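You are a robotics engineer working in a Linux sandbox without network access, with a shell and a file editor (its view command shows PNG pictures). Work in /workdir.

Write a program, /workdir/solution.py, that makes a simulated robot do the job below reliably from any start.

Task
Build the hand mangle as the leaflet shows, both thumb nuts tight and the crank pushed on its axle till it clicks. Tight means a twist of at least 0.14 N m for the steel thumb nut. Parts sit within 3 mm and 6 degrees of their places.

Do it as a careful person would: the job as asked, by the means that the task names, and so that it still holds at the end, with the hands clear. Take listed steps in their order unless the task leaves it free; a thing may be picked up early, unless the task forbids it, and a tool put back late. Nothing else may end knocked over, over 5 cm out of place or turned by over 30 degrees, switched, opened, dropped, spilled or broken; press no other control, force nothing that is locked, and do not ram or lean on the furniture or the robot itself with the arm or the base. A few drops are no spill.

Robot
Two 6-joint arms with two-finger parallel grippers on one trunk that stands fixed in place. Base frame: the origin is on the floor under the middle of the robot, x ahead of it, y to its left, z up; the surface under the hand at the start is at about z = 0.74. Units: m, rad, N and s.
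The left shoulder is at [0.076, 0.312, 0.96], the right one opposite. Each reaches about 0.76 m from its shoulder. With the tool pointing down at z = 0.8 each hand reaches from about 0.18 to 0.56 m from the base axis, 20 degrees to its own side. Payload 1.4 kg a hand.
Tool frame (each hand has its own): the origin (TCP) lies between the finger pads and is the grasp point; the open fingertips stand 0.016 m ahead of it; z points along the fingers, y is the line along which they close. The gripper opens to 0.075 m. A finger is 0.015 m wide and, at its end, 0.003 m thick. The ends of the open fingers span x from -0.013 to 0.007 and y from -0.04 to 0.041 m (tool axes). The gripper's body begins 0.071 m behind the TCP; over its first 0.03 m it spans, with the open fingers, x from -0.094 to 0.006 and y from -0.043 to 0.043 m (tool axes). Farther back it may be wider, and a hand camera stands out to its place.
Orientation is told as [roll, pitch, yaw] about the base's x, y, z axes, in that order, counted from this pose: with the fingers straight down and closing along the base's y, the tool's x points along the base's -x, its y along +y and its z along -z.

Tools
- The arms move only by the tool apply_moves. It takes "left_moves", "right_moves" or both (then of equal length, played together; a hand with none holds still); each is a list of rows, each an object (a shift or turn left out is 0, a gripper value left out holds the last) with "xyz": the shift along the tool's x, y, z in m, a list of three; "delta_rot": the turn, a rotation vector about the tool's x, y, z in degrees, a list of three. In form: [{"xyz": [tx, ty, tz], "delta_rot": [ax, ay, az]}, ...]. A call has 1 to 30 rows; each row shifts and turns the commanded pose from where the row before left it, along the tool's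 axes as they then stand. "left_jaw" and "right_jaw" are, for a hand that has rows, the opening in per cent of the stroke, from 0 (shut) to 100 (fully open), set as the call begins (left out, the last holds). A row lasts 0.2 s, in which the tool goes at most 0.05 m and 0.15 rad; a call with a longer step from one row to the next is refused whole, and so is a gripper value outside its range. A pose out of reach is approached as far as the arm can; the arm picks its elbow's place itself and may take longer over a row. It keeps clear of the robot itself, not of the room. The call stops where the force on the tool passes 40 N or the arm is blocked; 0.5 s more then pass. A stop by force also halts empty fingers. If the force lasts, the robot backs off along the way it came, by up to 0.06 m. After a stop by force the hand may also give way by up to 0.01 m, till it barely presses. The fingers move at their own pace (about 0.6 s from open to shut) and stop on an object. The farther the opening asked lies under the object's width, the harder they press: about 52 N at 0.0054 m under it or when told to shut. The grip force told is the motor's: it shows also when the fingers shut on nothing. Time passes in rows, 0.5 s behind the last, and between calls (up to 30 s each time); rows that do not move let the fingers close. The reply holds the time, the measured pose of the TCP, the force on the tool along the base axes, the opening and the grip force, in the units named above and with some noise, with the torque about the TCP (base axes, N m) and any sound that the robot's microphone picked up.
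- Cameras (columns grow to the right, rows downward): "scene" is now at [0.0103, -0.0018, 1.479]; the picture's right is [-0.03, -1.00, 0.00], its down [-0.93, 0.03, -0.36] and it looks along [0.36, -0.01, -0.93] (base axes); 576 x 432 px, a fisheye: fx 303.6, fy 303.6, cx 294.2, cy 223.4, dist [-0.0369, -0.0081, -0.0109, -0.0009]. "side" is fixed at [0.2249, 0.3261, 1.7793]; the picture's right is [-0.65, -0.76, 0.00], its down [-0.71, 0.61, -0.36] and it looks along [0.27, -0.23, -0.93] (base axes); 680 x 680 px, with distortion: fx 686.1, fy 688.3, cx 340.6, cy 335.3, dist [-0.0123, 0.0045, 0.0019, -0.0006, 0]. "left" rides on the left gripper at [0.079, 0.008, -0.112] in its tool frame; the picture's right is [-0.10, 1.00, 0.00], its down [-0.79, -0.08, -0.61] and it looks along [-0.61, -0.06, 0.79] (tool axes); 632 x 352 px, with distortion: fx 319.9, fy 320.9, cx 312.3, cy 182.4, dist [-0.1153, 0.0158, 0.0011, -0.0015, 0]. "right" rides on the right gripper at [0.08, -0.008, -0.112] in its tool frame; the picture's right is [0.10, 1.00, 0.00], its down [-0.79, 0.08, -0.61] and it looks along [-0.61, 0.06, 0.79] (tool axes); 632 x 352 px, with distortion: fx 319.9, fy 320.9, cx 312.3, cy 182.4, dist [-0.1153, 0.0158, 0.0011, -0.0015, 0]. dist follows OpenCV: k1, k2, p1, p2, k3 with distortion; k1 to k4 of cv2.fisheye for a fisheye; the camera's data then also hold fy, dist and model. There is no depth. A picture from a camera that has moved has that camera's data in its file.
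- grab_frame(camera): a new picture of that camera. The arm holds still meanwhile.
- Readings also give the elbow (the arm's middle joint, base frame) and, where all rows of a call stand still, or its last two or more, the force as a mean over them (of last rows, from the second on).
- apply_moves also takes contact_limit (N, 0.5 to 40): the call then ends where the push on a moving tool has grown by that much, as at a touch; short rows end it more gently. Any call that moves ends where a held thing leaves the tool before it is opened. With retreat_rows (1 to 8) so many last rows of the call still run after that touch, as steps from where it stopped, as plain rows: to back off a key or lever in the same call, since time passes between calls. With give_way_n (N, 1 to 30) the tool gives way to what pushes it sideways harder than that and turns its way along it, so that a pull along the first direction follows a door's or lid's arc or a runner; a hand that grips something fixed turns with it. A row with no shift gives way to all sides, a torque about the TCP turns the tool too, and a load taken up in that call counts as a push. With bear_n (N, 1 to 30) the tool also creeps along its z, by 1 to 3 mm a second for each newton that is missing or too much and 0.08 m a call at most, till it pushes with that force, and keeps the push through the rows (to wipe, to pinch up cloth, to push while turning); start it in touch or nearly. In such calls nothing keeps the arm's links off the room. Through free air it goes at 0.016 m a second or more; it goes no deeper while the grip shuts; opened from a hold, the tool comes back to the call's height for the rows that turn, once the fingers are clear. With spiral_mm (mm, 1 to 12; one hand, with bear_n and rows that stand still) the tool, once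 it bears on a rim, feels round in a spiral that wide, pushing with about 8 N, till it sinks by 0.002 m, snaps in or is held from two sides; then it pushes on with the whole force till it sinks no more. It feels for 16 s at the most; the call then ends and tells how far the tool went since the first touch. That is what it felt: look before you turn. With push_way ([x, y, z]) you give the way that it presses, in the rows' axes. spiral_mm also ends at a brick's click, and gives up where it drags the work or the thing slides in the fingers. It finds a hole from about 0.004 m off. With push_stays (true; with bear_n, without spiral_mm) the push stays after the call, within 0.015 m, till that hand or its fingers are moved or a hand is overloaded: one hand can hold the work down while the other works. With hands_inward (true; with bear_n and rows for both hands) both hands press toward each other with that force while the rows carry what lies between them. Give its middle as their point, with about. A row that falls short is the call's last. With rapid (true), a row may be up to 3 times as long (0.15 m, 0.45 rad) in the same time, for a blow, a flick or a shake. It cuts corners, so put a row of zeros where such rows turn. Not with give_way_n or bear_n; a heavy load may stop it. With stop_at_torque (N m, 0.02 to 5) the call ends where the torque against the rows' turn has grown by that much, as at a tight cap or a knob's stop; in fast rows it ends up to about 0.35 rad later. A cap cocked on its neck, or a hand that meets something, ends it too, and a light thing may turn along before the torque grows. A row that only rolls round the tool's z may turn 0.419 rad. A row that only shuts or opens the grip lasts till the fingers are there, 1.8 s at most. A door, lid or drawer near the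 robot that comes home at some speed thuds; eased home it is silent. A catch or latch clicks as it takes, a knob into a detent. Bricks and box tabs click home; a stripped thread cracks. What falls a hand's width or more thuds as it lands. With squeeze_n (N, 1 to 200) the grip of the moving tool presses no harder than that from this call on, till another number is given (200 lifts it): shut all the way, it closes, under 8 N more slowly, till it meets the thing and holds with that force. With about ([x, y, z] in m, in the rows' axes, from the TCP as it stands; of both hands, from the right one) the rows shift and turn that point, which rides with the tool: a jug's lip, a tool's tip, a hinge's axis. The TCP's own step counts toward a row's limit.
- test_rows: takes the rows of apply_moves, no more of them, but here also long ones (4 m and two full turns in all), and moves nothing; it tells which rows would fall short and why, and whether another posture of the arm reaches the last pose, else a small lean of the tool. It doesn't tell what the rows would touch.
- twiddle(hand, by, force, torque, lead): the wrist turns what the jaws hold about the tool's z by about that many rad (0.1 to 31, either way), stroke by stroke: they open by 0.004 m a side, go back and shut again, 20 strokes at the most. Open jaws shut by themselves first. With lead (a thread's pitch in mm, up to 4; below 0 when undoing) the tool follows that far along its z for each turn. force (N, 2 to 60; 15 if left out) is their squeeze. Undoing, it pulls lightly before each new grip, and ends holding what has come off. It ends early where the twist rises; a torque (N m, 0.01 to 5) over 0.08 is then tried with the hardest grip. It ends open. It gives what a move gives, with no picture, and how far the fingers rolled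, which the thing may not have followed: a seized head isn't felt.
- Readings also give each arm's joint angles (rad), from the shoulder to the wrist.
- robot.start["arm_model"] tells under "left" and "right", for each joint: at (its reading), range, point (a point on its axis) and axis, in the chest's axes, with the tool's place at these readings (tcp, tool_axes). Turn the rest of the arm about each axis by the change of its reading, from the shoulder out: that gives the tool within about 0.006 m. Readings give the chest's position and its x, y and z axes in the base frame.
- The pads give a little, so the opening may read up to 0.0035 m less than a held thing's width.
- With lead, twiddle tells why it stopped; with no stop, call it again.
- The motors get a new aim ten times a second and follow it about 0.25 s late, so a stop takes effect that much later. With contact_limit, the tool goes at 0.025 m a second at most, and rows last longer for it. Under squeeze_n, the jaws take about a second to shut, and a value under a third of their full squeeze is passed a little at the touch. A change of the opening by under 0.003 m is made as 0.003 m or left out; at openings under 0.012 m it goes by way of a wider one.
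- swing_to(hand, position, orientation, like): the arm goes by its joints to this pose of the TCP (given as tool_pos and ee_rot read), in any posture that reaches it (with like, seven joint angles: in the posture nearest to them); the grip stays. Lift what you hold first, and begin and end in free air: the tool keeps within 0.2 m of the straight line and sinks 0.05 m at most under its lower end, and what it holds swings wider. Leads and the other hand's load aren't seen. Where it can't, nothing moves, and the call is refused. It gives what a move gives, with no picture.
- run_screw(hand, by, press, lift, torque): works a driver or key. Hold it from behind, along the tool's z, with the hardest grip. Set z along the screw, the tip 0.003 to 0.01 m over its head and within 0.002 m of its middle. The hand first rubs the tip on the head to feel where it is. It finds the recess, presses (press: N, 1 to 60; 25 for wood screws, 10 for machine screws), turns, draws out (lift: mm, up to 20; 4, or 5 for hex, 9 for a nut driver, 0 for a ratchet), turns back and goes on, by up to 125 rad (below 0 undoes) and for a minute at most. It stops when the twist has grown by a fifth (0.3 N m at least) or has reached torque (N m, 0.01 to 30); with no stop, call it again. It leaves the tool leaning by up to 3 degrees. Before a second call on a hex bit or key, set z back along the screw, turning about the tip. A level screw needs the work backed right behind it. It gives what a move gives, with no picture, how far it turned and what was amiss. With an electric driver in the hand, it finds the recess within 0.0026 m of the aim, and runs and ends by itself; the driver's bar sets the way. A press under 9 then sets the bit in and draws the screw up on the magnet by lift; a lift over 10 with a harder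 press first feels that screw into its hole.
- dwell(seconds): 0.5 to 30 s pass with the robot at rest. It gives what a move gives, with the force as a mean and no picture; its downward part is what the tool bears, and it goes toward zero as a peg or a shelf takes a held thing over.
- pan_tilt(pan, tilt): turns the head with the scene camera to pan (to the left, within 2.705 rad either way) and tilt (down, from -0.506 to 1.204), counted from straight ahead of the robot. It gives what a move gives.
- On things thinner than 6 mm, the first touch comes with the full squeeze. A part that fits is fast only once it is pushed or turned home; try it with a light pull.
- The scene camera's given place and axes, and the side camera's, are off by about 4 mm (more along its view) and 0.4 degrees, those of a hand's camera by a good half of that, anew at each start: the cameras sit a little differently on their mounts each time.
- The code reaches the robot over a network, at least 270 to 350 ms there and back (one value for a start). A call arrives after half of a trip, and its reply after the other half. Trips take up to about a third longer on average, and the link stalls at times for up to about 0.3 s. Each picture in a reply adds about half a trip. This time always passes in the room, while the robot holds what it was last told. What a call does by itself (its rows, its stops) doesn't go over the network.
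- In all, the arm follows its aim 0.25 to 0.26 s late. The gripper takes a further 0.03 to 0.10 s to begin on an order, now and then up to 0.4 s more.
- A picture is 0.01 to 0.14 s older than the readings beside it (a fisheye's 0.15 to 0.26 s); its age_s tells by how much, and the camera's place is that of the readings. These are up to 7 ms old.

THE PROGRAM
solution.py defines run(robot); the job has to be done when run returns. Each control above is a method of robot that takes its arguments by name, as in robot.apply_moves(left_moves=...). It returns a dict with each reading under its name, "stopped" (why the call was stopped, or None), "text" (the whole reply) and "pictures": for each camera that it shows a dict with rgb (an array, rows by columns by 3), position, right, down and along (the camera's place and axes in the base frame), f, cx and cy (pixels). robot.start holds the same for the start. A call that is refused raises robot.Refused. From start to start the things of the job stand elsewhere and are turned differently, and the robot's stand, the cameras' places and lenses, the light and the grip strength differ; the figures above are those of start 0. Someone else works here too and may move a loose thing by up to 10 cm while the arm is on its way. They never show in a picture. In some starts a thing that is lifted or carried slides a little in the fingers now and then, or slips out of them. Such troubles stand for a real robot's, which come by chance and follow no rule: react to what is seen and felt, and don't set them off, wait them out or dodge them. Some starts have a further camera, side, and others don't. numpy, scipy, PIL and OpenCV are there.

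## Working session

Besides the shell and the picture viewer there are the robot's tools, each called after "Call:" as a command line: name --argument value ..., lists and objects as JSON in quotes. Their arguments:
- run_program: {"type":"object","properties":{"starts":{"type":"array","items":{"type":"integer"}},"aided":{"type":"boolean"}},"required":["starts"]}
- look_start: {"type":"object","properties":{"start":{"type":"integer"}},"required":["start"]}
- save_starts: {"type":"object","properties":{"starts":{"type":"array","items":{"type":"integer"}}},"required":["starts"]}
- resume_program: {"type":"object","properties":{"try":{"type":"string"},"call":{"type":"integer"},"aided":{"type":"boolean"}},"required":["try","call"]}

Start 0 reads:
time: 0.0
left_tool_pos: [0.2538, 0.4744, 0.9701]
left_ee_rot: [0.009, 0.007, 0.008]
left_contact_force: [0.2, -0.4, 0.4]
left_torque: [-0.01, -0.01, -0.01]
left_opening: 0.075
left_gripper_force: 0.0
left_joint angles: [-0.628, 0.089, 0.0, 1.773, 1.281, 1.583, -0.618]
left_elbow: [0.0949, 0.3252, 1.223]
right_tool_pos: [0.299, -0.1423, 0.9739]
right_ee_rot: [0.009, 0.007, 0.012]
right_contact_force: [0.0, -0.3, 0.0]
right_torque: [-0.02, -0.01, -0.01]
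right_opening: 0.075
right_gripper_force: 0.0
right_joint angles: [0.504, 0.201, 0.0, 1.63, 1.314, 1.559, 0.49]
right_elbow: [0.1231, -0.2649, 1.219]
chest position: [-0.0001, 0.0002, 0.9599]
chest axes: [[1.0, -0.0002, 0.0], [0.0002, 1.0, 0.0], [0.0, 0.0, 1.0]]
head pan, tilt: [-0.031, 1.201]
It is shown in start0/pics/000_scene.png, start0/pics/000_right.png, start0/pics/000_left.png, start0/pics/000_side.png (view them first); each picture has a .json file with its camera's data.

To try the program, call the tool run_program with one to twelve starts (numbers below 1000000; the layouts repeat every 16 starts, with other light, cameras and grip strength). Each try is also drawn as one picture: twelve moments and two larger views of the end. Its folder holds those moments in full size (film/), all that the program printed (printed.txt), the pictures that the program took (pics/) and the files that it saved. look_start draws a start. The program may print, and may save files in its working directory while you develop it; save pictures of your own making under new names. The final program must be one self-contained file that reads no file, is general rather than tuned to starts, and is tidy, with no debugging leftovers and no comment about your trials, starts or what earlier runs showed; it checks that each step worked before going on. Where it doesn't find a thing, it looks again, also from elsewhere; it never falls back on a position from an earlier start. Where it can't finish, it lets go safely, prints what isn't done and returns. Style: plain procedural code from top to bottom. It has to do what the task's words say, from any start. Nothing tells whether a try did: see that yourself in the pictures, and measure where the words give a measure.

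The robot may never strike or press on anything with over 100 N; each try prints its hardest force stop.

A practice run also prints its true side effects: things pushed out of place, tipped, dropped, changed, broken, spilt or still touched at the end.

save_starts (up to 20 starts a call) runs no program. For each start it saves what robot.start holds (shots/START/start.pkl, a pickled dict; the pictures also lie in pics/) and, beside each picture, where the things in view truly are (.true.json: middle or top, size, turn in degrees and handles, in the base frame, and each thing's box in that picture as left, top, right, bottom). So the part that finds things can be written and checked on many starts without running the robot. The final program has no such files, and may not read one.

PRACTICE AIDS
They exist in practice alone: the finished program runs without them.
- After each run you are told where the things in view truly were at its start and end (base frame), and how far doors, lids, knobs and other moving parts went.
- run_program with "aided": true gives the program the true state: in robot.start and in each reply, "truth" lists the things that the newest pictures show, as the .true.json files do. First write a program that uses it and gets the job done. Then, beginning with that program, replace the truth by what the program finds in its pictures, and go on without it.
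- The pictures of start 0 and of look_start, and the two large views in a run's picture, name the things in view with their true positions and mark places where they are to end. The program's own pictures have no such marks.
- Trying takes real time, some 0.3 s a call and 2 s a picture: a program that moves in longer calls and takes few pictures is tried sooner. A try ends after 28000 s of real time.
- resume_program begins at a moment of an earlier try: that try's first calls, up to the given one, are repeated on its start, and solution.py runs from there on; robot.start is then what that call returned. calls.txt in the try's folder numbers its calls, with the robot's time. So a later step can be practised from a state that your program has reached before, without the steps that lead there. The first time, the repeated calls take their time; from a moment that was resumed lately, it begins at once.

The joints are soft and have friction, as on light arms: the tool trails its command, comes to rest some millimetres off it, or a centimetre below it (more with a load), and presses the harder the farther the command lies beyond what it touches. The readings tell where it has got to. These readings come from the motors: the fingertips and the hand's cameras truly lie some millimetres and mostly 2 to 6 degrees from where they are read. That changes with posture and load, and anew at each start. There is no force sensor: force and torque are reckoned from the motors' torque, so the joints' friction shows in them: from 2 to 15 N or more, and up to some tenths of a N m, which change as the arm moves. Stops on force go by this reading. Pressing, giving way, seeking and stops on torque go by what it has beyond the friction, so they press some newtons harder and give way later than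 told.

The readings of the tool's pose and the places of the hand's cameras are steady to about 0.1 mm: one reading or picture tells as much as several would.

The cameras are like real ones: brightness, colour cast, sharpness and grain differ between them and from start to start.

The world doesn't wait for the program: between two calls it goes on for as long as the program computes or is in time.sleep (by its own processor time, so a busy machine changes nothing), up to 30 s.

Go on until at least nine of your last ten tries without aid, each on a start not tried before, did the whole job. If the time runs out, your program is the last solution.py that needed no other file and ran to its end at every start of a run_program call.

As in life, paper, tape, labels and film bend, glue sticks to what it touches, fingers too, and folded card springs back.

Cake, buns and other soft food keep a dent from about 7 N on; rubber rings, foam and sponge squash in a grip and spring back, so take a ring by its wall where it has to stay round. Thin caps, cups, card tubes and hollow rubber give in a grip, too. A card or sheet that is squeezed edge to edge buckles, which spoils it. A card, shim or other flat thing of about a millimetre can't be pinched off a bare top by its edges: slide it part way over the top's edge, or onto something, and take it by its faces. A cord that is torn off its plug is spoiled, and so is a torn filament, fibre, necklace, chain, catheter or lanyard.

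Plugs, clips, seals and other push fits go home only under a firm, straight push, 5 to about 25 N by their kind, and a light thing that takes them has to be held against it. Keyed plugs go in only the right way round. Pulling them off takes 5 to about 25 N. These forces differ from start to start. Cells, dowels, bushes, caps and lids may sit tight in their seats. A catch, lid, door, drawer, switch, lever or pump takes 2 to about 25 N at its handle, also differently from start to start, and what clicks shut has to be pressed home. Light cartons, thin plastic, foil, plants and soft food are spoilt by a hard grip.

```bash
cd /workdir; ls -laR . | head -50; nproc; free -g; python3 -c "import cv2, scipy, numpy; print(cv2.__version__, scipy.__version__, numpy.__version__)"; pip list 2>/dev/null
```

```text
.:
total 16
drwxr-xr-x  4 agent agent 4096 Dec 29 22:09 .
drwxr-xr-x 22 root  root  4096 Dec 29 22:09 ..
drwxr-xr-x  2 agent agent 4096 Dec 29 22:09 pics
drwxr-xr-x  3 agent agent 4096 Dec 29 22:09 start0

./pics:
total 8
drwxr-xr-x 2 agent agent 4096 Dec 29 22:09 .
drwxr-xr-x 4 agent agent 4096 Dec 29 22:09 ..

./start0:
total 12
drwxr-xr-x 3 agent agent 4096 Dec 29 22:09 .
drwxr-xr-x 4 agent agent 4096 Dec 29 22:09 ..
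drwxr-xr-x 2 agent agent 4096 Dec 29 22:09 pics

./start0/pics:
total 1704
drwxr-xr-x 2 agent agent   4096 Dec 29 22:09 .
drwxr-xr-x 3 agent agent   4096 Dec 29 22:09 ..
-rw-r--r-- 1 agent agent    277 Jan  1  1970 000_left.json
-rw-r--r-- 1 agent agent 264158 Jan  1  1970 000_left.png
-rw-r--r-- 1 agent agent    275 Jan  1  1970 000_right.json
-rw-r--r-- 1 agent agent 335586 Jan  1  1970 000_right.png
-rw-r--r-- 1 agent agent    277 Jan  1  1970 000_scene.json
-rw-r--r-- 1 agent agent 360567 Jan  1  1970 000_scene.png
-rw-r--r-- 1 agent agent    277 Jan  1  1970 000_side.json
-rw-r--r-- 1 agent agent 753022 Jan  1  1970 000_side.png
2
               total        used        free      shared  buff/cache   available
Mem:               3           0           3           0           0           3
Swap:              0           0           0
4.12.0 1.16.1 2.3.5
```

View /workdir/start0/pics/000_scene.png

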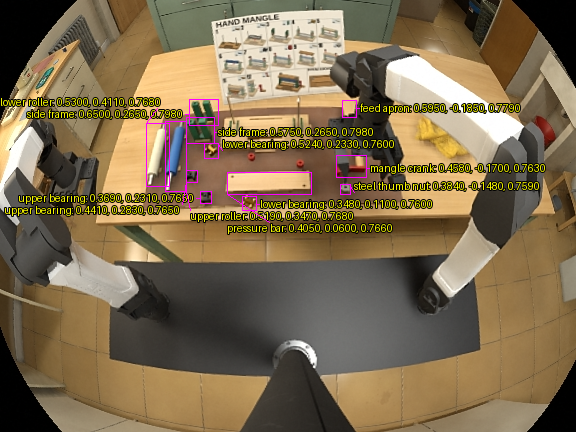

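View /workdir/start0/pics/000_side.png

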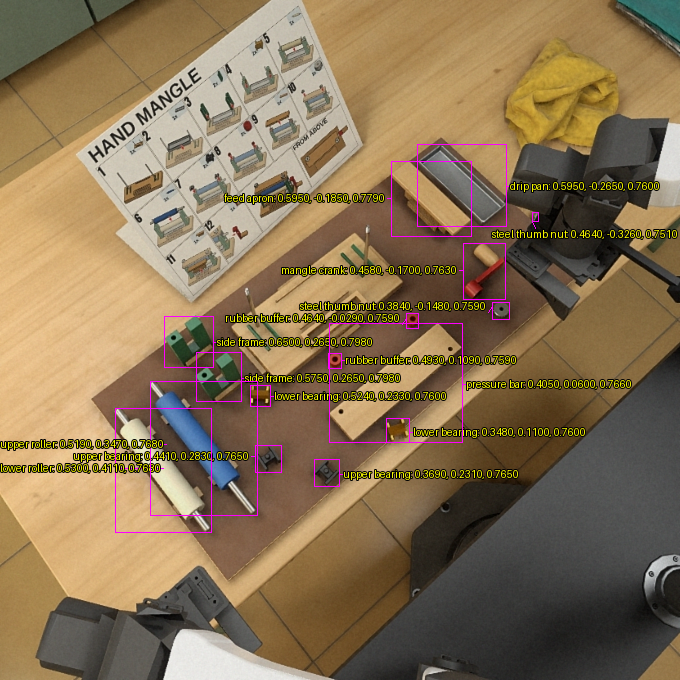

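View /workdir/start0/pics/000_right.png

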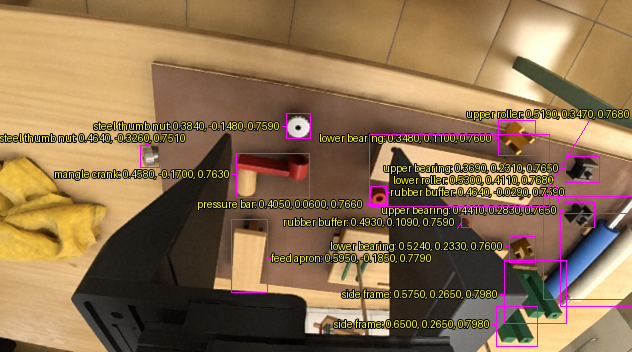

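View /workdir/start0/pics/000_left.png

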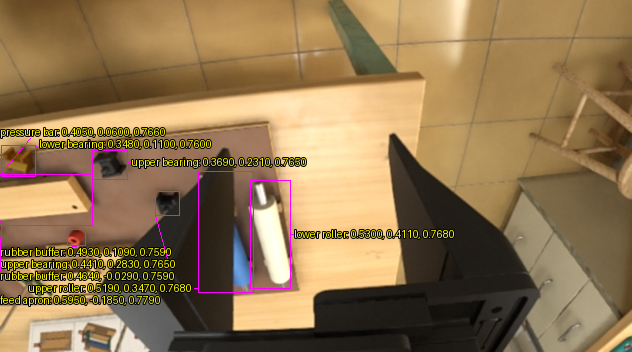

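Call:
save_starts --starts '[0,1,2,3,4,5,6,7,8,9,10,11,12,13,14,15]'

```text
shots/0: start.pkl, pics/000_scene.true.json, pics/000_right.true.json, pics/000_left.true.json, pics/000_side.true.json
shots/1: start.pkl, pics/000_scene.true.json, pics/000_right.true.json, pics/000_left.true.json, pics/000_side.true.json
shots/2: start.pkl, pics/000_scene.true.json, pics/000_right.true.json, pics/000_left.true.json, pics/000_side.true.json
shots/3: start.pkl, pics/000_scene.true.json, pics/000_right.true.json, pics/000_left.true.json, pics/000_side.true.json
shots/4: start.pkl, pics/000_scene.true.json, pics/000_right.true.json, pics/000_left.true.json, pics/000_side.true.json
shots/5: start.pkl, pics/000_scene.true.json, pics/000_right.true.json, pics/000_left.true.json, pics/000_side.true.json
shots/6: start.pkl, pics/000_scene.true.json, pics/000_right.true.json, pics/000_left.true.json, pics/000_side.true.json
shots/7: start.pkl, pics/000_scene.true.json, pics/000_right.true.json, pics/000_left.true.json, pics/000_side.true.json
shots/8: start.pkl, pics/000_scene.true.json, pics/000_right.true.json, pics/000_left.true.json, pics/000_side.true.json
shots/9: start.pkl, pics/000_scene.true.json, pics/000_right.true.json, pics/000_left.true.json, pics/000_side.true.json
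shots/10: start.pkl, pics/000_scene.true.json, pics/000_right.true.json, pics/000_left.true.json, pics/000_side.true.json
shots/11: start.pkl, pics/000_scene.true.json, pics/000_right.true.json, pics/000_left.true.json, pics/000_side.true.json
shots/12: start.pkl, pics/000_scene.true.json, pics/000_right.true.json, pics/000_left.true.json, pics/000_side.true.json
shots/13: start.pkl, pics/000_scene.true.json, pics/000_right.true.json, pics/000_left.true.json, pics/000_side.true.json
shots/14: start.pkl, pics/000_scene.true.json, pics/000_right.true.json, pics/000_left.true.json, pics/000_side.true.json
shots/15: start.pkl, pics/000_scene.true.json, pics/000_right.true.json, pics/000_left.true.json, pics/000_side.true.json
```

```bash
cd /workdir; cat start0/pics/*.json; ls -R shots | head -40
```

```text
{"position": [0.1763, 0.4801, 1.0828], "right": [0.0882, 0.9961, 0.0069], "down": [0.7924, -0.0744, 0.6055], "along": [0.6036, -0.0479, -0.7958], "f": 319.9, "cx": 312.3, "cy": 182.4, "fy": 320.9, "dist": [-0.1153, 0.0158, 0.0011, -0.0015, 0], "model": "radial", "age_s": 0.02}{"position": [0.2213, -0.152, 1.0867], "right": [-0.1105, 0.9938, 0.0091], "down": [0.79, 0.0824, 0.6075], "along": [0.6031, 0.0743, -0.7942], "f": 319.9, "cx": 312.3, "cy": 182.4, "fy": 320.9, "dist": [-0.1153, 0.0158, 0.0011, -0.0015, 0], "model": "radial", "age_s": 0.038}{"position": [0.0103, -0.0018, 1.479], "right": [-0.0315, -0.9995, 0.0], "down": [-0.9316, 0.0294, -0.3624], "along": [0.3622, -0.0114, -0.932], "f": 303.6, "cx": 294.2, "cy": 223.4, "fy": 303.6, "dist": [-0.0369, -0.0081, -0.0109, -0.0009], "model": "fisheye", "age_s": 0.157}{"position": [0.2249, 0.3261, 1.7793], "right": [-0.6514, -0.7588, 0.0], "down": [-0.708, 0.6078, -0.3596], "along": [0.2729, -0.2343, -0.9331], "f": 686.1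, "cx": 340.6, "cy": 335.3, "fy": 688.3, "dist": [-0.0123, 0.0045, 0.0019, -0.0006, 0], "model": "radial", "age_s": 0.081}shots:
0
1
10
11
12
13
14
15
2
3
4
5
6
7
8
9

shots/0:
pics
start.pkl

shots/0/pics:
000_left.json
000_left.png
000_left.true.json
000_right.json
000_right.png
000_right.true.json
000_scene.json
000_scene.png
000_scene.true.json
000_side.json
000_side.png
000_side.true.json

shots/1:
pics
start.pkl
```

```bash
cd /workdir; cat shots/0/pics/000_side.true.json | python3 -m json.tool --compact | head -c 7000; echo; python3 -c "
import pickle
d=pickle.load(open('shots/0/start.pkl','rb'))
for k,v in d.items():
    if k=='pictures':
        for c,p in v.items(): print(c,{a:(b if a!='rgb' else b.shape) for a,b in p.items()})
    else: print(k,':',v)
"
```

```text
{"time_s":0.0,"things":[{"name":"drip pan","centre":[0.595,-0.265,0.76],"size":[0.162,0.056,0.018],"yaw":0.0,"tilt":0,"foot_top_z":[0.751,0.769],"box":[417,144,506,226]},{"name":"side frame","centre":[0.65,0.265,0.798],"size":[0.016,0.056,0.094],"yaw":0.0,"tilt":0,"foot_top_z":[0.751,0.845],"box":[164,316,213,367]},{"name":"lower bearing","centre":[0.524,0.233,0.76],"size":[0.026,0.026,0.019],"yaw":48.0,"tilt":0,"foot_top_z":[0.751,0.77],"box":[250,385,270,406]},{"name":"upper bearing","centre":[0.369,0.231,0.765],"size":[0.026,0.026,0.028],"yaw":-175.0,"tilt":0,"foot_top_z":[0.751,0.779],"box":[314,459,339,486]},{"name":"rubber buffer","centre":[0.493,0.109,0.759],"size":[0.02,0.02,0.016],"yaw":-171.0,"tilt":0,"foot_top_z":[0.751,0.767],"box":[328,353,341,368]},{"name":"side frame","centre":[0.575,0.265,0.798],"size":[0.016,0.056,0.094],"yaw":0.0,"tilt":0,"foot_top_z":[0.751,0.845],"box":[196,352,241,401]},{"name":"lower bearing","centre":[0.348,0.11,0.76],"size":[0.026,0.026,0.019],"yaw":-114.0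,"tilt":0,"foot_top_z":[0.751,0.77],"box":[386,418,409,442]},{"name":"upper bearing","centre":[0.441,0.283,0.765],"size":[0.026,0.026,0.028],"yaw":85.0,"tilt":0,"foot_top_z":[0.751,0.779],"box":[255,445,281,472]},{"name":"rubber buffer","centre":[0.464,-0.029,0.759],"size":[0.02,0.02,0.016],"yaw":147.0,"tilt":0,"foot_top_z":[0.751,0.767],"box":[406,313,418,328]},{"name":"lower roller","centre":[0.53,0.411,0.768],"size":[0.034,0.034,0.23],"yaw":-90.0,"tilt":90,"foot_top_z":[0.75,0.786],"box":[115,408,211,532]},{"name":"upper roller","centre":[0.519,0.347,0.768],"size":[0.034,0.034,0.253],"yaw":-90.0,"tilt":90,"foot_top_z":[0.75,0.786],"box":[150,381,257,515]},{"name":"pressure bar","centre":[0.405,0.06,0.766],"size":[0.224,0.054,0.014],"yaw":-90.0,"tilt":0,"foot_top_z":[0.759,0.773],"box":[329,323,462,442]},{"name":"feed apron","centre":[0.595,-0.185,0.779],"size":[0.15,0.04,0.056],"yaw":0.0,"tilt":0,"foot_top_z":[0.751,0.807],"box":[391,161,471,236]},{"name":"steel thumb nut","centre":[0.384,-0.148,0.759],"size":[0.025,0.025,0.017],"yaw":179.0,"tilt":0,"foot_top_z":[0.751,0.768],"box":[492,302,509,319]},{"name":"steel thumb nut","centre":[0.464,-0.326,0.751],"size":[0.025,0.025,0.017],"yaw":-114.0,"tilt":53,"foot_top_z":[0.734,0.769],"box":[532,212,538,221]},{"name":"mangle crank","centre":[0.458,-0.17,0.763],"size":[0.084,0.024,0.06],"yaw":-90.0,"tilt":90,"foot_top_z":[0.751,0.775],"box":[463,243,505,299]}]}

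stopped : None
text : time: 0.0
left_tool_pos: [0.2538, 0.4744, 0.9701]
left_ee_rot: [0.009, 0.007, 0.008]
left_contact_force: [0.2, -0.4, 0.4]
left_torque: [-0.01, -0.01, -0.01]
left_opening: 0.075
left_gripper_force: 0.0
left_joint angles: [-0.628, 0.089, 0.0, 1.773, 1.281, 1.583, -0.618]
left_elbow: [0.0949, 0.3252, 1.223]
right_tool_pos: [0.299, -0.1423, 0.9739]
right_ee_rot: [0.009, 0.007, 0.012]
right_contact_force: [0.0, -0.3, 0.0]
right_torque: [-0.02, -0.01, -0.01]
right_opening: 0.075
right_gripper_force: 0.0
right_joint angles: [0.504, 0.201, 0.0, 1.63, 1.314, 1.559, 0.49]
right_elbow: [0.1231, -0.2649, 1.219]
chest position: [-0.0001, 0.0002, 0.9599]
chest axes: [[1.0, -0.0002, 0.0], [0.0002, 1.0, 0.0], [0.0, 0.0, 1.0]]
head pan, tilt: [-0.031, 1.201]
time : 0.0
left_tool_pos : [0.2538, 0.4744, 0.9701]
left_ee_rot : [0.009, 0.007, 0.008]
left_contact_force : [0.2, -0.4, 0.4]
left_torque : [-0.01, -0.01, -0.01]
left_opening : 0.075
left_gripper_force : 0.0
left_joint angles : [-0.628, 0.089, 0.0, 1.773, 1.281, 1.583, -0.618]
left_elbow : [0.0949, 0.3252, 1.223]
right_tool_pos : [0.299, -0.1423, 0.9739]
right_ee_rot : [0.009, 0.007, 0.012]
right_contact_force : [0.0, -0.3, 0.0]
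right_torque : [-0.02, -0.01, -0.01]
right_opening : 0.075
right_gripper_force : 0.0
right_joint angles : [0.504, 0.201, 0.0, 1.63, 1.314, 1.559, 0.49]
right_elbow : [0.1231, -0.2649, 1.219]
chest position : [-0.0001, 0.0002, 0.9599]
chest axes : [[1.0, -0.0002, 0.0], [0.0002, 1.0, 0.0], [0.0, 0.0, 1.0]]
head pan, tilt : [-0.031, 1.201]
scene {'position': array([ 0.0103, -0.0018,  1.479 ]), 'right': array([-0.0315, -0.9995,  0.    ]), 'down': array([-0.9316,  0.0294, -0.3624]), 'along': array([ 0.3622, -0.0114, -0.932 ]), 'f': 303.6, 'cx': 294.2, 'cy': 223.4, 'fy': 303.6, 'dist': array([-0.0369, -0.0081, -0.0109, -0.0009]), 'model': 'fisheye', 'age_s': 0.157, 'rgb': (432, 576, 3)}
right {'position': array([ 0.2213, -0.152 ,  1.0867]), 'right': array([-0.1105,  0.9938,  0.0091]), 'down': array([0.79  , 0.0824, 0.6075]), 'along': array([ 0.6031,  0.0743, -0.7942]), 'f': 319.9, 'cx': 312.3, 'cy': 182.4, 'fy': 320.9, 'dist': array([-0.1153,  0.0158,  0.0011, -0.0015,  0.    ]), 'model': 'radial', 'age_s': 0.038, 'rgb': (352, 632, 3)}
left {'position': array([0.1763, 0.4801, 1.0828]), 'right': array([0.0882, 0.9961, 0.0069]), 'down': array([ 0.7924, -0.0744,  0.6055]), 'along': array([ 0.6036, -0.0479, -0.7958]), 'f': 319.9, 'cx': 312.3, 'cy': 182.4, 'fy': 320.9, 'dist': array([-0.1153,  0.0158,  0.0011, -0.0015,  0.    ]), 'model': 'radial', 'age_s': 0.02, 'rgb': (352, 632, 3)}
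side {'position': array([0.2249, 0.3261, 1.7793]), 'right': array([-0.6514, -0.7588,  0.    ]), 'down': array([-0.708 ,  0.6078, -0.3596]), 'along': array([ 0.2729, -0.2343, -0.9331]), 'f': 686.1, 'cx': 340.6, 'cy': 335.3, 'fy': 688.3, 'dist': array([-0.0123,  0.0045,  0.0019, -0.0006,  0.    ]), 'model': 'radial', 'age_s': 0.081, 'rgb': (680, 680, 3)}
arm_model : {'left': {'at': [-0.62779, 0.08884, 0.00017, 1.77273, 1.2809, 1.58249, -0.61837], 'range': [[-2.58309, 3.01942], [-1.53589, 2.05949], [0.0, 0.0], [0.03491, 3.05433], [-1.53589, 1.53589], [0.03491, 3.10669], [-2.05949, 2.05949]], 'point': [[0.06, 0.3, -0.0409], [0.0762, 0.3117, 0.0], [0.0762, 0.3117, 0.0], [0.0951, 0.3255, 0.263], [0.299, 0.4735, 0.2502], [0.3309, 0.4966, 0.1762], [0.2987, 0.4738, 0.1409]], 'axis': [[0.0, 0.0, -1.0], [-0.5874, 0.8093, 0.0], [0.0, 0.0, 0.0], [-0.5874, 0.8093, 0.0], [-0.5874, 0.8093, 0.0], [0.8093, 0.5874, -0.0009], [0.0076, -0.0089, 0.9999]], 'slides': [False, False, False, False, False, False, False], 'tcp': [0.2537, 0.4745, 0.0102], 'tool_axes': [[-0.9999, -0.0096, 0.0075], [-0.0095, 0.9999, 0.009], [-0.0076, 0.0089, -0.9999]]}, 'right': {'at': [0.5044, 0.20019, 0.0, 1.62944, 1.31353, 1.5591, 0.49114], 'range': [[-2.58309, 3.01942], [-1.53589, 2.05949], [0.0, 0.0], [0.03491, 3.05433], [-1.53589, 1.53589], [0.03491, 3.10669], [-2.05949, 2.05949]], 'point': [[0.06, -0.3, -0.0409], [0.0775, -0.2903, 0.0], [0.0775, -0.2903, 0.0], [0.1234, -0.2649, 0.2587], [0.3442, -0.143, 0.2541], [0.3787, -0.124, 0.18], [0.3439, -0.1428, 0.1448]], 'axis': [[0.0, 0.0, 1.0], [-0.4833, 0.8754, 0.0], [0.0, 0.0, 0.0], [-0.4833, 0.8754, 0.0], [-0.4833, 0.8754, 0.0], [-0.8754, -0.4833, 0.0015], [-0.007, 0.0095, -0.9999]], 'slides': [False, False, False, False, False, False, False], 'tcp': [0.299, -0.1421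, 0.0141], 'tool_axes': [[-0.9999, -0.0133, 0.0068], [-0.0132, 0.9999, 0.0096], [-0.007, 0.0095, -0.9999]]}}
```

```bash
cd /workdir; mkdir -p v; python3 -c "
import cv2,numpy as np
im=cv2.imread('shots/0/pics/000_side.png')
cv2.imwrite('v/a.png',cv2.resize(im[0:600,60:600],None,fx=2.2,fy=2.2,interpolation=cv2.INTER_CUBIC))
"
```

```text
(no output)
```

View /workdir/v/a.png

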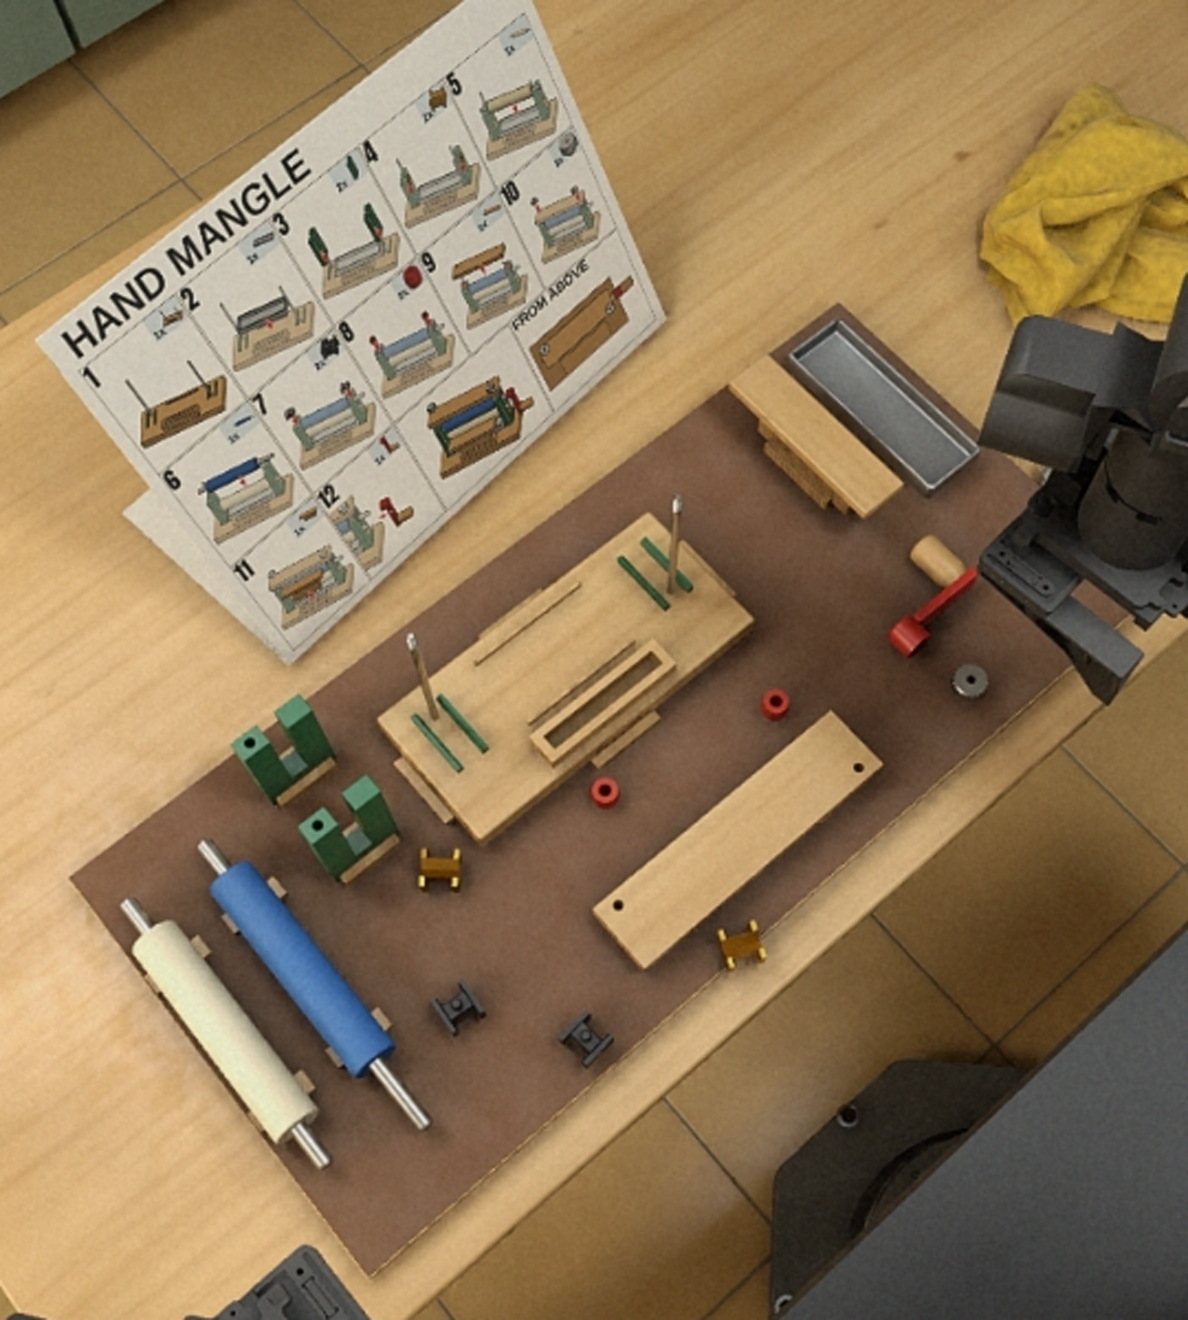

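```bash
cd /workdir; cat > tools_truth.py <<'E'
import json,glob,pickle,numpy as np
def truth(s):
    out=[]
    for f in glob.glob(f'shots/{s}/pics/*.true.json'):
        for t in json.load(open(f))['things']:
            if not any(o['name']==t['name'] and o['centre']==t['centre'] for o in out): out.append(t)
    return sorted(out,key=lambda t:(t['name'],t['centre'][1]))
if __name__=='__main__':
  for s in range(16):
    d=pickle.load(open(f'shots/{s}/start.pkl','rb'))
    print('START',s,d['left_tool_pos'],d['right_tool_pos'],d['chest position'],d['head pan, tilt'],list(d['pictures']))
    print('  '+'; '.join(f"{t['name'].replace('steel thumb ','').replace('rubber ','').replace('mangle ','')} {t['centre']} y{t['yaw']:.0f}"+(f" t{t['tilt']}" if t['tilt'] else '') for t in truth(s)))
E
python3 tools_truth.py
```

```text
START 0 [0.2538, 0.4744, 0.9701] [0.299, -0.1423, 0.9739] [-0.0001, 0.0002, 0.9599] [-0.031, 1.201] ['scene', 'right', 'left', 'side']
  drip pan [0.595, -0.265, 0.76] y0; feed apron [0.595, -0.185, 0.779] y0; lower bearing [0.348, 0.11, 0.76] y-114; lower bearing [0.524, 0.233, 0.76] y48; lower roller [0.53, 0.411, 0.768] y-90 t90; crank [0.458, -0.17, 0.763] y-90 t90; pressure bar [0.405, 0.06, 0.766] y-90; buffer [0.464, -0.029, 0.759] y147; buffer [0.493, 0.109, 0.759] y-171; side frame [0.65, 0.265, 0.798] y0; side frame [0.575, 0.265, 0.798] y0; nut [0.464, -0.326, 0.751] y-114 t53; nut [0.384, -0.148, 0.759] y179; upper bearing [0.369, 0.231, 0.765] y-175; upper bearing [0.441, 0.283, 0.765] y85; upper roller [0.519, 0.347, 0.768] y-90 t90
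START 1 [0.2753, 0.4397, 0.9714] [0.3432, -0.1992, 0.974] [-0.0001, -0.0001, 0.9599] [-0.227, 1.201] ['scene', 'right', 'left', 'side']
  drip pan [0.595, -0.365, 0.76] y0; feed apron [0.592, -0.233, 0.779] y163; lower bearing [0.484, 0.047, 0.76] y-165; lower bearing [0.333, 0.089, 0.756] y104 t42; lower roller [0.53, 0.311, 0.768] y-90 t90; crank [0.458, -0.27, 0.763] y-90 t90; pressure bar [0.405, -0.04, 0.766] y-90; buffer [0.654, -0.435, 0.748] y138; buffer [0.428, -0.345, 0.759] y119; side frame [0.65, 0.165, 0.798] y0; side frame [0.575, 0.165, 0.798] y0; nut [0.466, -0.399, 0.759] y-27; nut [0.428, -0.19, 0.759] y-26; upper bearing [0.347, -0.155, 0.765] y-168; upper bearing [0.524, 0.193, 0.765] y47; upper roller [0.519, 0.247, 0.768] y-90 t90
START 2 [0.2804, 0.4323, 0.9916] [0.2757, -0.1859, 1.0319] [-0.0001, 0.0, 0.9599] [0.204, 0.71] ['scene', 'right', 'left', 'side']
  drip pan [0.689, -0.38, 0.76] y-26; feed apron [0.595, -0.285, 0.779] y0; lower bearing [0.334, 0.143, 0.755] y-99 t40; lower bearing [0.355, 0.223, 0.76] y-58; lower roller [0.53, 0.311, 0.768] y-90 t90; crank [0.458, -0.27, 0.763] y-90 t90; pressure bar [0.405, -0.04, 0.766] y-90; buffer [0.536, -0.414, 0.759] y-135; buffer [0.477, 0.081, 0.759] y-118; side frame [0.65, 0.165, 0.798] y0; side frame [0.575, 0.165, 0.798] y0; nut [0.405, -0.342, 0.759] y61; nut [0.328, -0.31, 0.752] y94 t90; upper bearing [0.332, -0.092, 0.759] y53 t34; upper bearing [0.329, -0.043, 0.758] y8 t29; upper roller [0.519, 0.247, 0.768] y-90 t90
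START 3 [0.3009, 0.145, 1.0096] [0.3133, -0.1105, 0.9739] [-0.0001, -0.0002, 0.9599] [-0.129, 1.004] ['scene', 'right', 'left', 'side']
  drip pan [0.511, -0.351, 0.76] y99; feed apron [0.642, -0.292, 0.779] y41; lower bearing [0.485, 0.204, 0.76] y82; lower bearing [0.312, 0.323, 0.76] y-64; lower roller [0.48, 0.361, 0.768] y-90 t90; crank [0.408, -0.22, 0.763] y-90 t90; pressure bar [0.355, 0.01, 0.766] y-90; buffer [0.266, -0.149, 0.748] y68 t180; buffer [0.296, 0.078, 0.759] y68; side frame [0.6, 0.215, 0.798] y0; side frame [0.525, 0.215, 0.798] y0; nut [0.391, -0.349, 0.759] y50; nut [0.47, -0.156, 0.759] y-5; upper bearing [0.438, 0.067, 0.765] y-130; upper bearing [0.422, 0.239, 0.765] y-62; upper roller [0.469, 0.297, 0.768] y-90 t90
START 4 [0.2624, 0.0669, 0.9758] [0.291, -0.1607, 0.9734] [-0.0001, -0.0001, 0.9602] [0.208, 1.201] ['scene', 'right', 'left', 'side']
  drip pan [0.631, -0.392, 0.76] y-172; feed apron [0.624, -0.266, 0.779] y89; lower bearing [0.426, 0.042, 0.76] y31; lower bearing [0.284, 0.057, 0.755] y144 t39; lower roller [0.48, 0.311, 0.768] y-90 t90; crank [0.408, -0.27, 0.763] y-90 t90; pressure bar [0.355, -0.04, 0.766] y-90; buffer [0.43, -0.429, 0.748] y-16; buffer [0.428, -0.126, 0.759] y101; side frame [0.6, 0.165, 0.798] y0; side frame [0.525, 0.165, 0.798] y0; nut [0.297, -0.197, 0.759] y129; nut [0.492, -0.188, 0.759] y94; upper bearing [0.445, 0.198, 0.765] y-170; upper bearing [0.313, 0.237, 0.765] y82; upper roller [0.469, 0.247, 0.768] y-90 t90
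START 5 [0.2696, 0.4522, 1.0193] [0.2963, -0.1493, 1.0251] [0.0001, -0.0, 0.9599] [0.286, 1.194] ['scene', 'right', 'left', 'side']
  drip pan [0.607, -0.343, 0.76] y1; feed apron [0.545, -0.235, 0.779] y0; lower bearing [0.297, 0.051, 0.76] y176; lower bearing [0.393, 0.151, 0.76] y9; lower roller [0.48, 0.361, 0.768] y-90 t90; crank [0.408, -0.22, 0.763] y-90 t90; pressure bar [0.355, 0.01, 0.766] y-90; buffer [0.275, -0.304, 0.748] y91; buffer [0.377, -0.302, 0.759] y47; side frame [0.6, 0.215, 0.798] y0; side frame [0.525, 0.215, 0.798] y0; nut [0.279, -0.167, 0.752] y-88 t90; nut [0.284, -0.104, 0.751] y-155 t54; upper bearing [0.368, 0.224, 0.765] y-7; upper bearing [0.27, 0.237, 0.754] y26; upper roller [0.469, 0.297, 0.768] y-90 t90
START 6 [0.2943, 0.4169, 0.9713] [0.3091, -0.2451, 0.9739] [-0.0, -0.0002, 0.9601] [-0.234, 1.045] ['scene', 'right', 'left', 'side']
  drip pan [0.642, -0.454, 0.76] y-147; feed apron [0.587, -0.29, 0.779] y-9; lower bearing [0.473, -0.173, 0.76] y-164; lower bearing [0.347, -0.033, 0.76] y-88; lower roller [0.53, 0.261, 0.768] y-90 t90; crank [0.458, -0.32, 0.763] y-90 t90; pressure bar [0.405, -0.09, 0.766] y-90; buffer [0.517, -0.384, 0.759] y-29; buffer [0.333, -0.316, 0.748] y129; side frame [0.65, 0.115, 0.798] y0; side frame [0.575, 0.115, 0.798] y0; nut [0.407, -0.48, 0.752] y180 t90; nut [0.456, -0.451, 0.759] y175; upper bearing [0.464, -0.043, 0.765] y18; upper bearing [0.507, 0.137, 0.765] y-89; upper roller [0.519, 0.197, 0.768] y-90 t90
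START 7 [0.3147, 0.101, 0.976] [0.2541, -0.4697, 1.0072] [0.0001, -0.0, 0.9601] [0.229, 1.201] ['scene', 'right', 'left', 'side']
  drip pan [0.545, -0.315, 0.76] y0; feed apron [0.545, -0.235, 0.779] y0; lower bearing [0.415, 0.108, 0.76] y-150; lower bearing [0.348, 0.195, 0.76] y12; lower roller [0.48, 0.361, 0.768] y-90 t90; crank [0.408, -0.22, 0.763] y-90 t90; pressure bar [0.355, 0.01, 0.766] y-90; buffer [0.341, -0.251, 0.759] y14; buffer [0.395, -0.128, 0.759] y-1; side frame [0.6, 0.215, 0.798] y0; side frame [0.525, 0.215, 0.798] y0; nut [0.381, -0.358, 0.759] y159; nut [0.48, -0.183, 0.759] y-69; upper bearing [0.298, -0.038, 0.765] y-26; upper bearing [0.413, 0.063, 0.765] y91; upper roller [0.469, 0.297, 0.768] y-90 t90
START 8 [0.3378, 0.2061, 0.9733] [0.2648, -0.0706, 0.9736] [-0.0, 0.0001, 0.96] [0.452, 0.979] ['scene', 'right', 'left', 'side']
  drip pan [0.556, -0.294, 0.76] y-158; feed apron [0.624, -0.125, 0.779] y-23; lower bearing [0.348, 0.099, 0.76] y134; lower bearing [0.325, 0.222, 0.749] y100; lower roller [0.53, 0.411, 0.768] y-90 t90; crank [0.458, -0.17, 0.763] y-90 t90; pressure bar [0.405, 0.06, 0.766] y-90; buffer [0.352, -0.211, 0.759] y-77; buffer [0.455, -0.025, 0.759] y176; side frame [0.65, 0.265, 0.798] y0; side frame [0.575, 0.265, 0.798] y0; nut [0.415, -0.274, 0.759] y-76; nut [0.329, 0.008, 0.748] y-70; upper bearing [0.406, 0.241, 0.765] y-85; upper bearing [0.332, 0.332, 0.759] y-124 t34; upper roller [0.519, 0.347, 0.768] y-90 t90
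START 9 [0.3021, 0.1357, 0.974] [0.2985, -0.1455, 0.996] [-0.0001, -0.0002, 0.9601] [0.124, 1.152] ['scene', 'right', 'left', 'side']
  drip pan [0.514, -0.315, 0.76] y-4; feed apron [0.545, -0.235, 0.779] y0; lower bearing [0.484, 0.209, 0.76] y-121; lower bearing [0.31, 0.305, 0.76] y-108; lower roller [0.48, 0.361, 0.768] y-90 t90; crank [0.408, -0.22, 0.763] y-90 t90; pressure bar [0.355, 0.01, 0.766] y-90; buffer [0.279, -0.097, 0.748] y-115; buffer [0.429, 0.055, 0.759] y114; side frame [0.6, 0.215, 0.798] y0; side frame [0.525, 0.215, 0.798] y0; nut [0.279, -0.352, 0.748] y99; nut [0.433, -0.081, 0.759] y-38; upper bearing [0.286, 0.18, 0.759] y-90 t50; upper bearing [0.296, 0.255, 0.765] y-160; upper roller [0.469, 0.297, 0.768] y-90 t90
START 10 [0.2956, 0.1535, 0.9742] [0.3112, -0.132, 0.9796] [0.0001, 0.0, 0.9599] [0.281, 0.991] ['scene', 'right', 'left', 'side']
  drip pan [0.565, -0.347, 0.76] y35; feed apron [0.545, -0.235, 0.779] y0; lower bearing [0.435, -0.007, 0.76] y6; lower bearing [0.31, 0.328, 0.76] y13; lower roller [0.48, 0.361, 0.768] y-90 t90; crank [0.408, -0.22, 0.763] y-90 t90; pressure bar [0.355, 0.01, 0.766] y-90; buffer [0.28, -0.071, 0.749] y97 t82; buffer [0.275, 0.049, 0.748] y142; side frame [0.6, 0.215, 0.798] y0; side frame [0.525, 0.215, 0.798] y0; nut [0.394, -0.329, 0.759] y18; nut [0.282, -0.266, 0.751] y52 t45; upper bearing [0.299, -0.145, 0.765] y6; upper bearing [0.301, 0.137, 0.765] y3; upper roller [0.469, 0.297, 0.768] y-90 t90
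START 11 [0.3145, 0.1031, 0.9746] [0.2899, -0.1623, 0.9733] [-0.0002, 0.0, 0.96] [-0.108, 1.201] ['scene', 'right', 'left', 'side']
  drip pan [0.548, -0.405, 0.76] y-76; feed apron [0.545, -0.285, 0.779] y0; lower bearing [0.279, 0.007, 0.749] y6; lower bearing [0.483, 0.182, 0.76] y18; lower roller [0.48, 0.311, 0.768] y-90 t90; crank [0.408, -0.27, 0.763] y-90 t90; pressure bar [0.355, -0.04, 0.766] y-90; buffer [0.404, -0.359, 0.759] y-2; buffer [0.284, -0.125, 0.748] y-145; side frame [0.6, 0.165, 0.798] y0; side frame [0.525, 0.165, 0.798] y0; nut [0.281, -0.323, 0.751] y100 t45; nut [0.41, -0.151, 0.759] y166; upper bearing [0.437, 0.002, 0.765] y-131; upper bearing [0.276, 0.143, 0.758] y-133 t29; upper roller [0.469, 0.247, 0.768] y-90 t90
START 12 [0.3364, 0.2059, 0.9736] [0.2638, -0.072, 0.9734] [-0.0, 0.0001, 0.9599] [0.216, 0.794] ['scene', 'right', 'left', 'side']
  drip pan [0.637, -0.307, 0.76] y-125; feed apron [0.595, -0.185, 0.779] y0; lower bearing [0.397, 0.249, 0.76] y-58; lower bearing [0.349, 0.26, 0.76] y-99; lower roller [0.53, 0.411, 0.768] y-90 t90; crank [0.458, -0.17, 0.763] y-90 t90; pressure bar [0.405, 0.06, 0.766] y-90; buffer [0.423, -0.33, 0.749] y-162 t82; buffer [0.462, 0.166, 0.759] y-99; side frame [0.65, 0.265, 0.798] y0; side frame [0.575, 0.265, 0.798] y0; nut [0.452, -0.278, 0.759] y120; nut [0.382, -0.275, 0.759] y170; upper bearing [0.346, 0.011, 0.765] y174; upper bearing [0.331, 0.126, 0.759] y-142 t34; upper roller [0.519, 0.347, 0.768] y-90 t90
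START 13 [0.3107, 0.1217, 0.9756] [0.2678, -0.4517, 0.9897] [0.0001, -0.0, 0.96] [0.543, 0.967] ['scene', 'right', 'left', 'side']
  drip pan [0.555, -0.279, 0.76] y-166; feed apron [0.545, -0.185, 0.779] y0; lower bearing [0.414, 0.022, 0.76] y-118; lower bearing [0.431, 0.089, 0.76] y-85; lower roller [0.48, 0.411, 0.768] y-90 t90; crank [0.408, -0.17, 0.763] y-90 t90; pressure bar [0.355, 0.06, 0.766] y-90; buffer [0.306, -0.184, 0.759] y18; buffer [0.448, -0.102, 0.759] y-16; side frame [0.6, 0.265, 0.798] y0; side frame [0.525, 0.265, 0.798] y0; nut [0.414, -0.265, 0.759] y-71; nut [0.338, -0.133, 0.759] y152; upper bearing [0.282, 0.116, 0.759] y148 t34; upper bearing [0.386, 0.293, 0.765] y-149; upper roller [0.469, 0.347, 0.768] y-90 t90
START 14 [0.314, 0.1181, 0.974] [0.2952, -0.1541, 1.0092] [-0.0002, -0.0002, 0.9601] [-0.34, 1.148] ['scene', 'right', 'left', 'side']
  drip pan [0.662, -0.384, 0.76] y-160; feed apron [0.582, -0.214, 0.779] y5; lower bearing [0.469, -0.09, 0.76] y-88; lower bearing [0.326, 0.087, 0.754] y39 t27; lower roller [0.53, 0.311, 0.768] y-90 t90; crank [0.458, -0.27, 0.763] y-90 t90; pressure bar [0.405, -0.04, 0.766] y-90; buffer [0.369, -0.231, 0.759] y31; buffer [0.483, 0.071, 0.759] y173; side frame [0.65, 0.165, 0.798] y0; side frame [0.575, 0.165, 0.798] y0; nut [0.499, -0.367, 0.759] y-80; nut [0.33, -0.149, 0.751] y119 t45; upper bearing [0.359, 0.18, 0.765] y-7; upper bearing [0.333, 0.232, 0.759] y-102 t34; upper roller [0.519, 0.247, 0.768] y-90 t90
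START 15 [0.3161, 0.0982, 0.9734] [0.2967, -0.1519, 0.9731] [-0.0001, 0.0001, 0.96] [-0.159, 1.018] ['scene', 'right', 'left', 'side']
  drip pan [0.545, -0.315, 0.76] y0; feed apron [0.545, -0.235, 0.779] y0; lower bearing [0.301, 0.245, 0.76] y-38; lower bearing [0.285, 0.289, 0.756] y-153 t44; lower roller [0.48, 0.361, 0.768] y-90 t90; crank [0.408, -0.22, 0.763] y-90 t90; pressure bar [0.355, 0.01, 0.766] y-90; buffer [0.431, -0.314, 0.759] y-56; buffer [0.274, -0.267, 0.749] y61 t98; side frame [0.6, 0.215, 0.798] y0; side frame [0.525, 0.215, 0.798] y0; nut [0.332, -0.382, 0.748] y109; nut [0.375, -0.319, 0.759] y-94; upper bearing [0.276, -0.009, 0.754] y-7; upper bearing [0.424, 0.068, 0.765] y173; upper roller [0.469, 0.297, 0.768] y-90 t90
```

```bash
cd /workdir; python3 -c "
import cv2,numpy as np
ims=[cv2.resize(cv2.imread(f'shots/{s}/pics/000_side.png'),(500,500),interpolation=cv2.INTER_AREA) for s in range(16)]
cv2.imwrite('v/a.png',np.vstack([np.hstack(ims[i*4:i*4+4]) for i in range(4)]))
"
```

```text
(no output)
```

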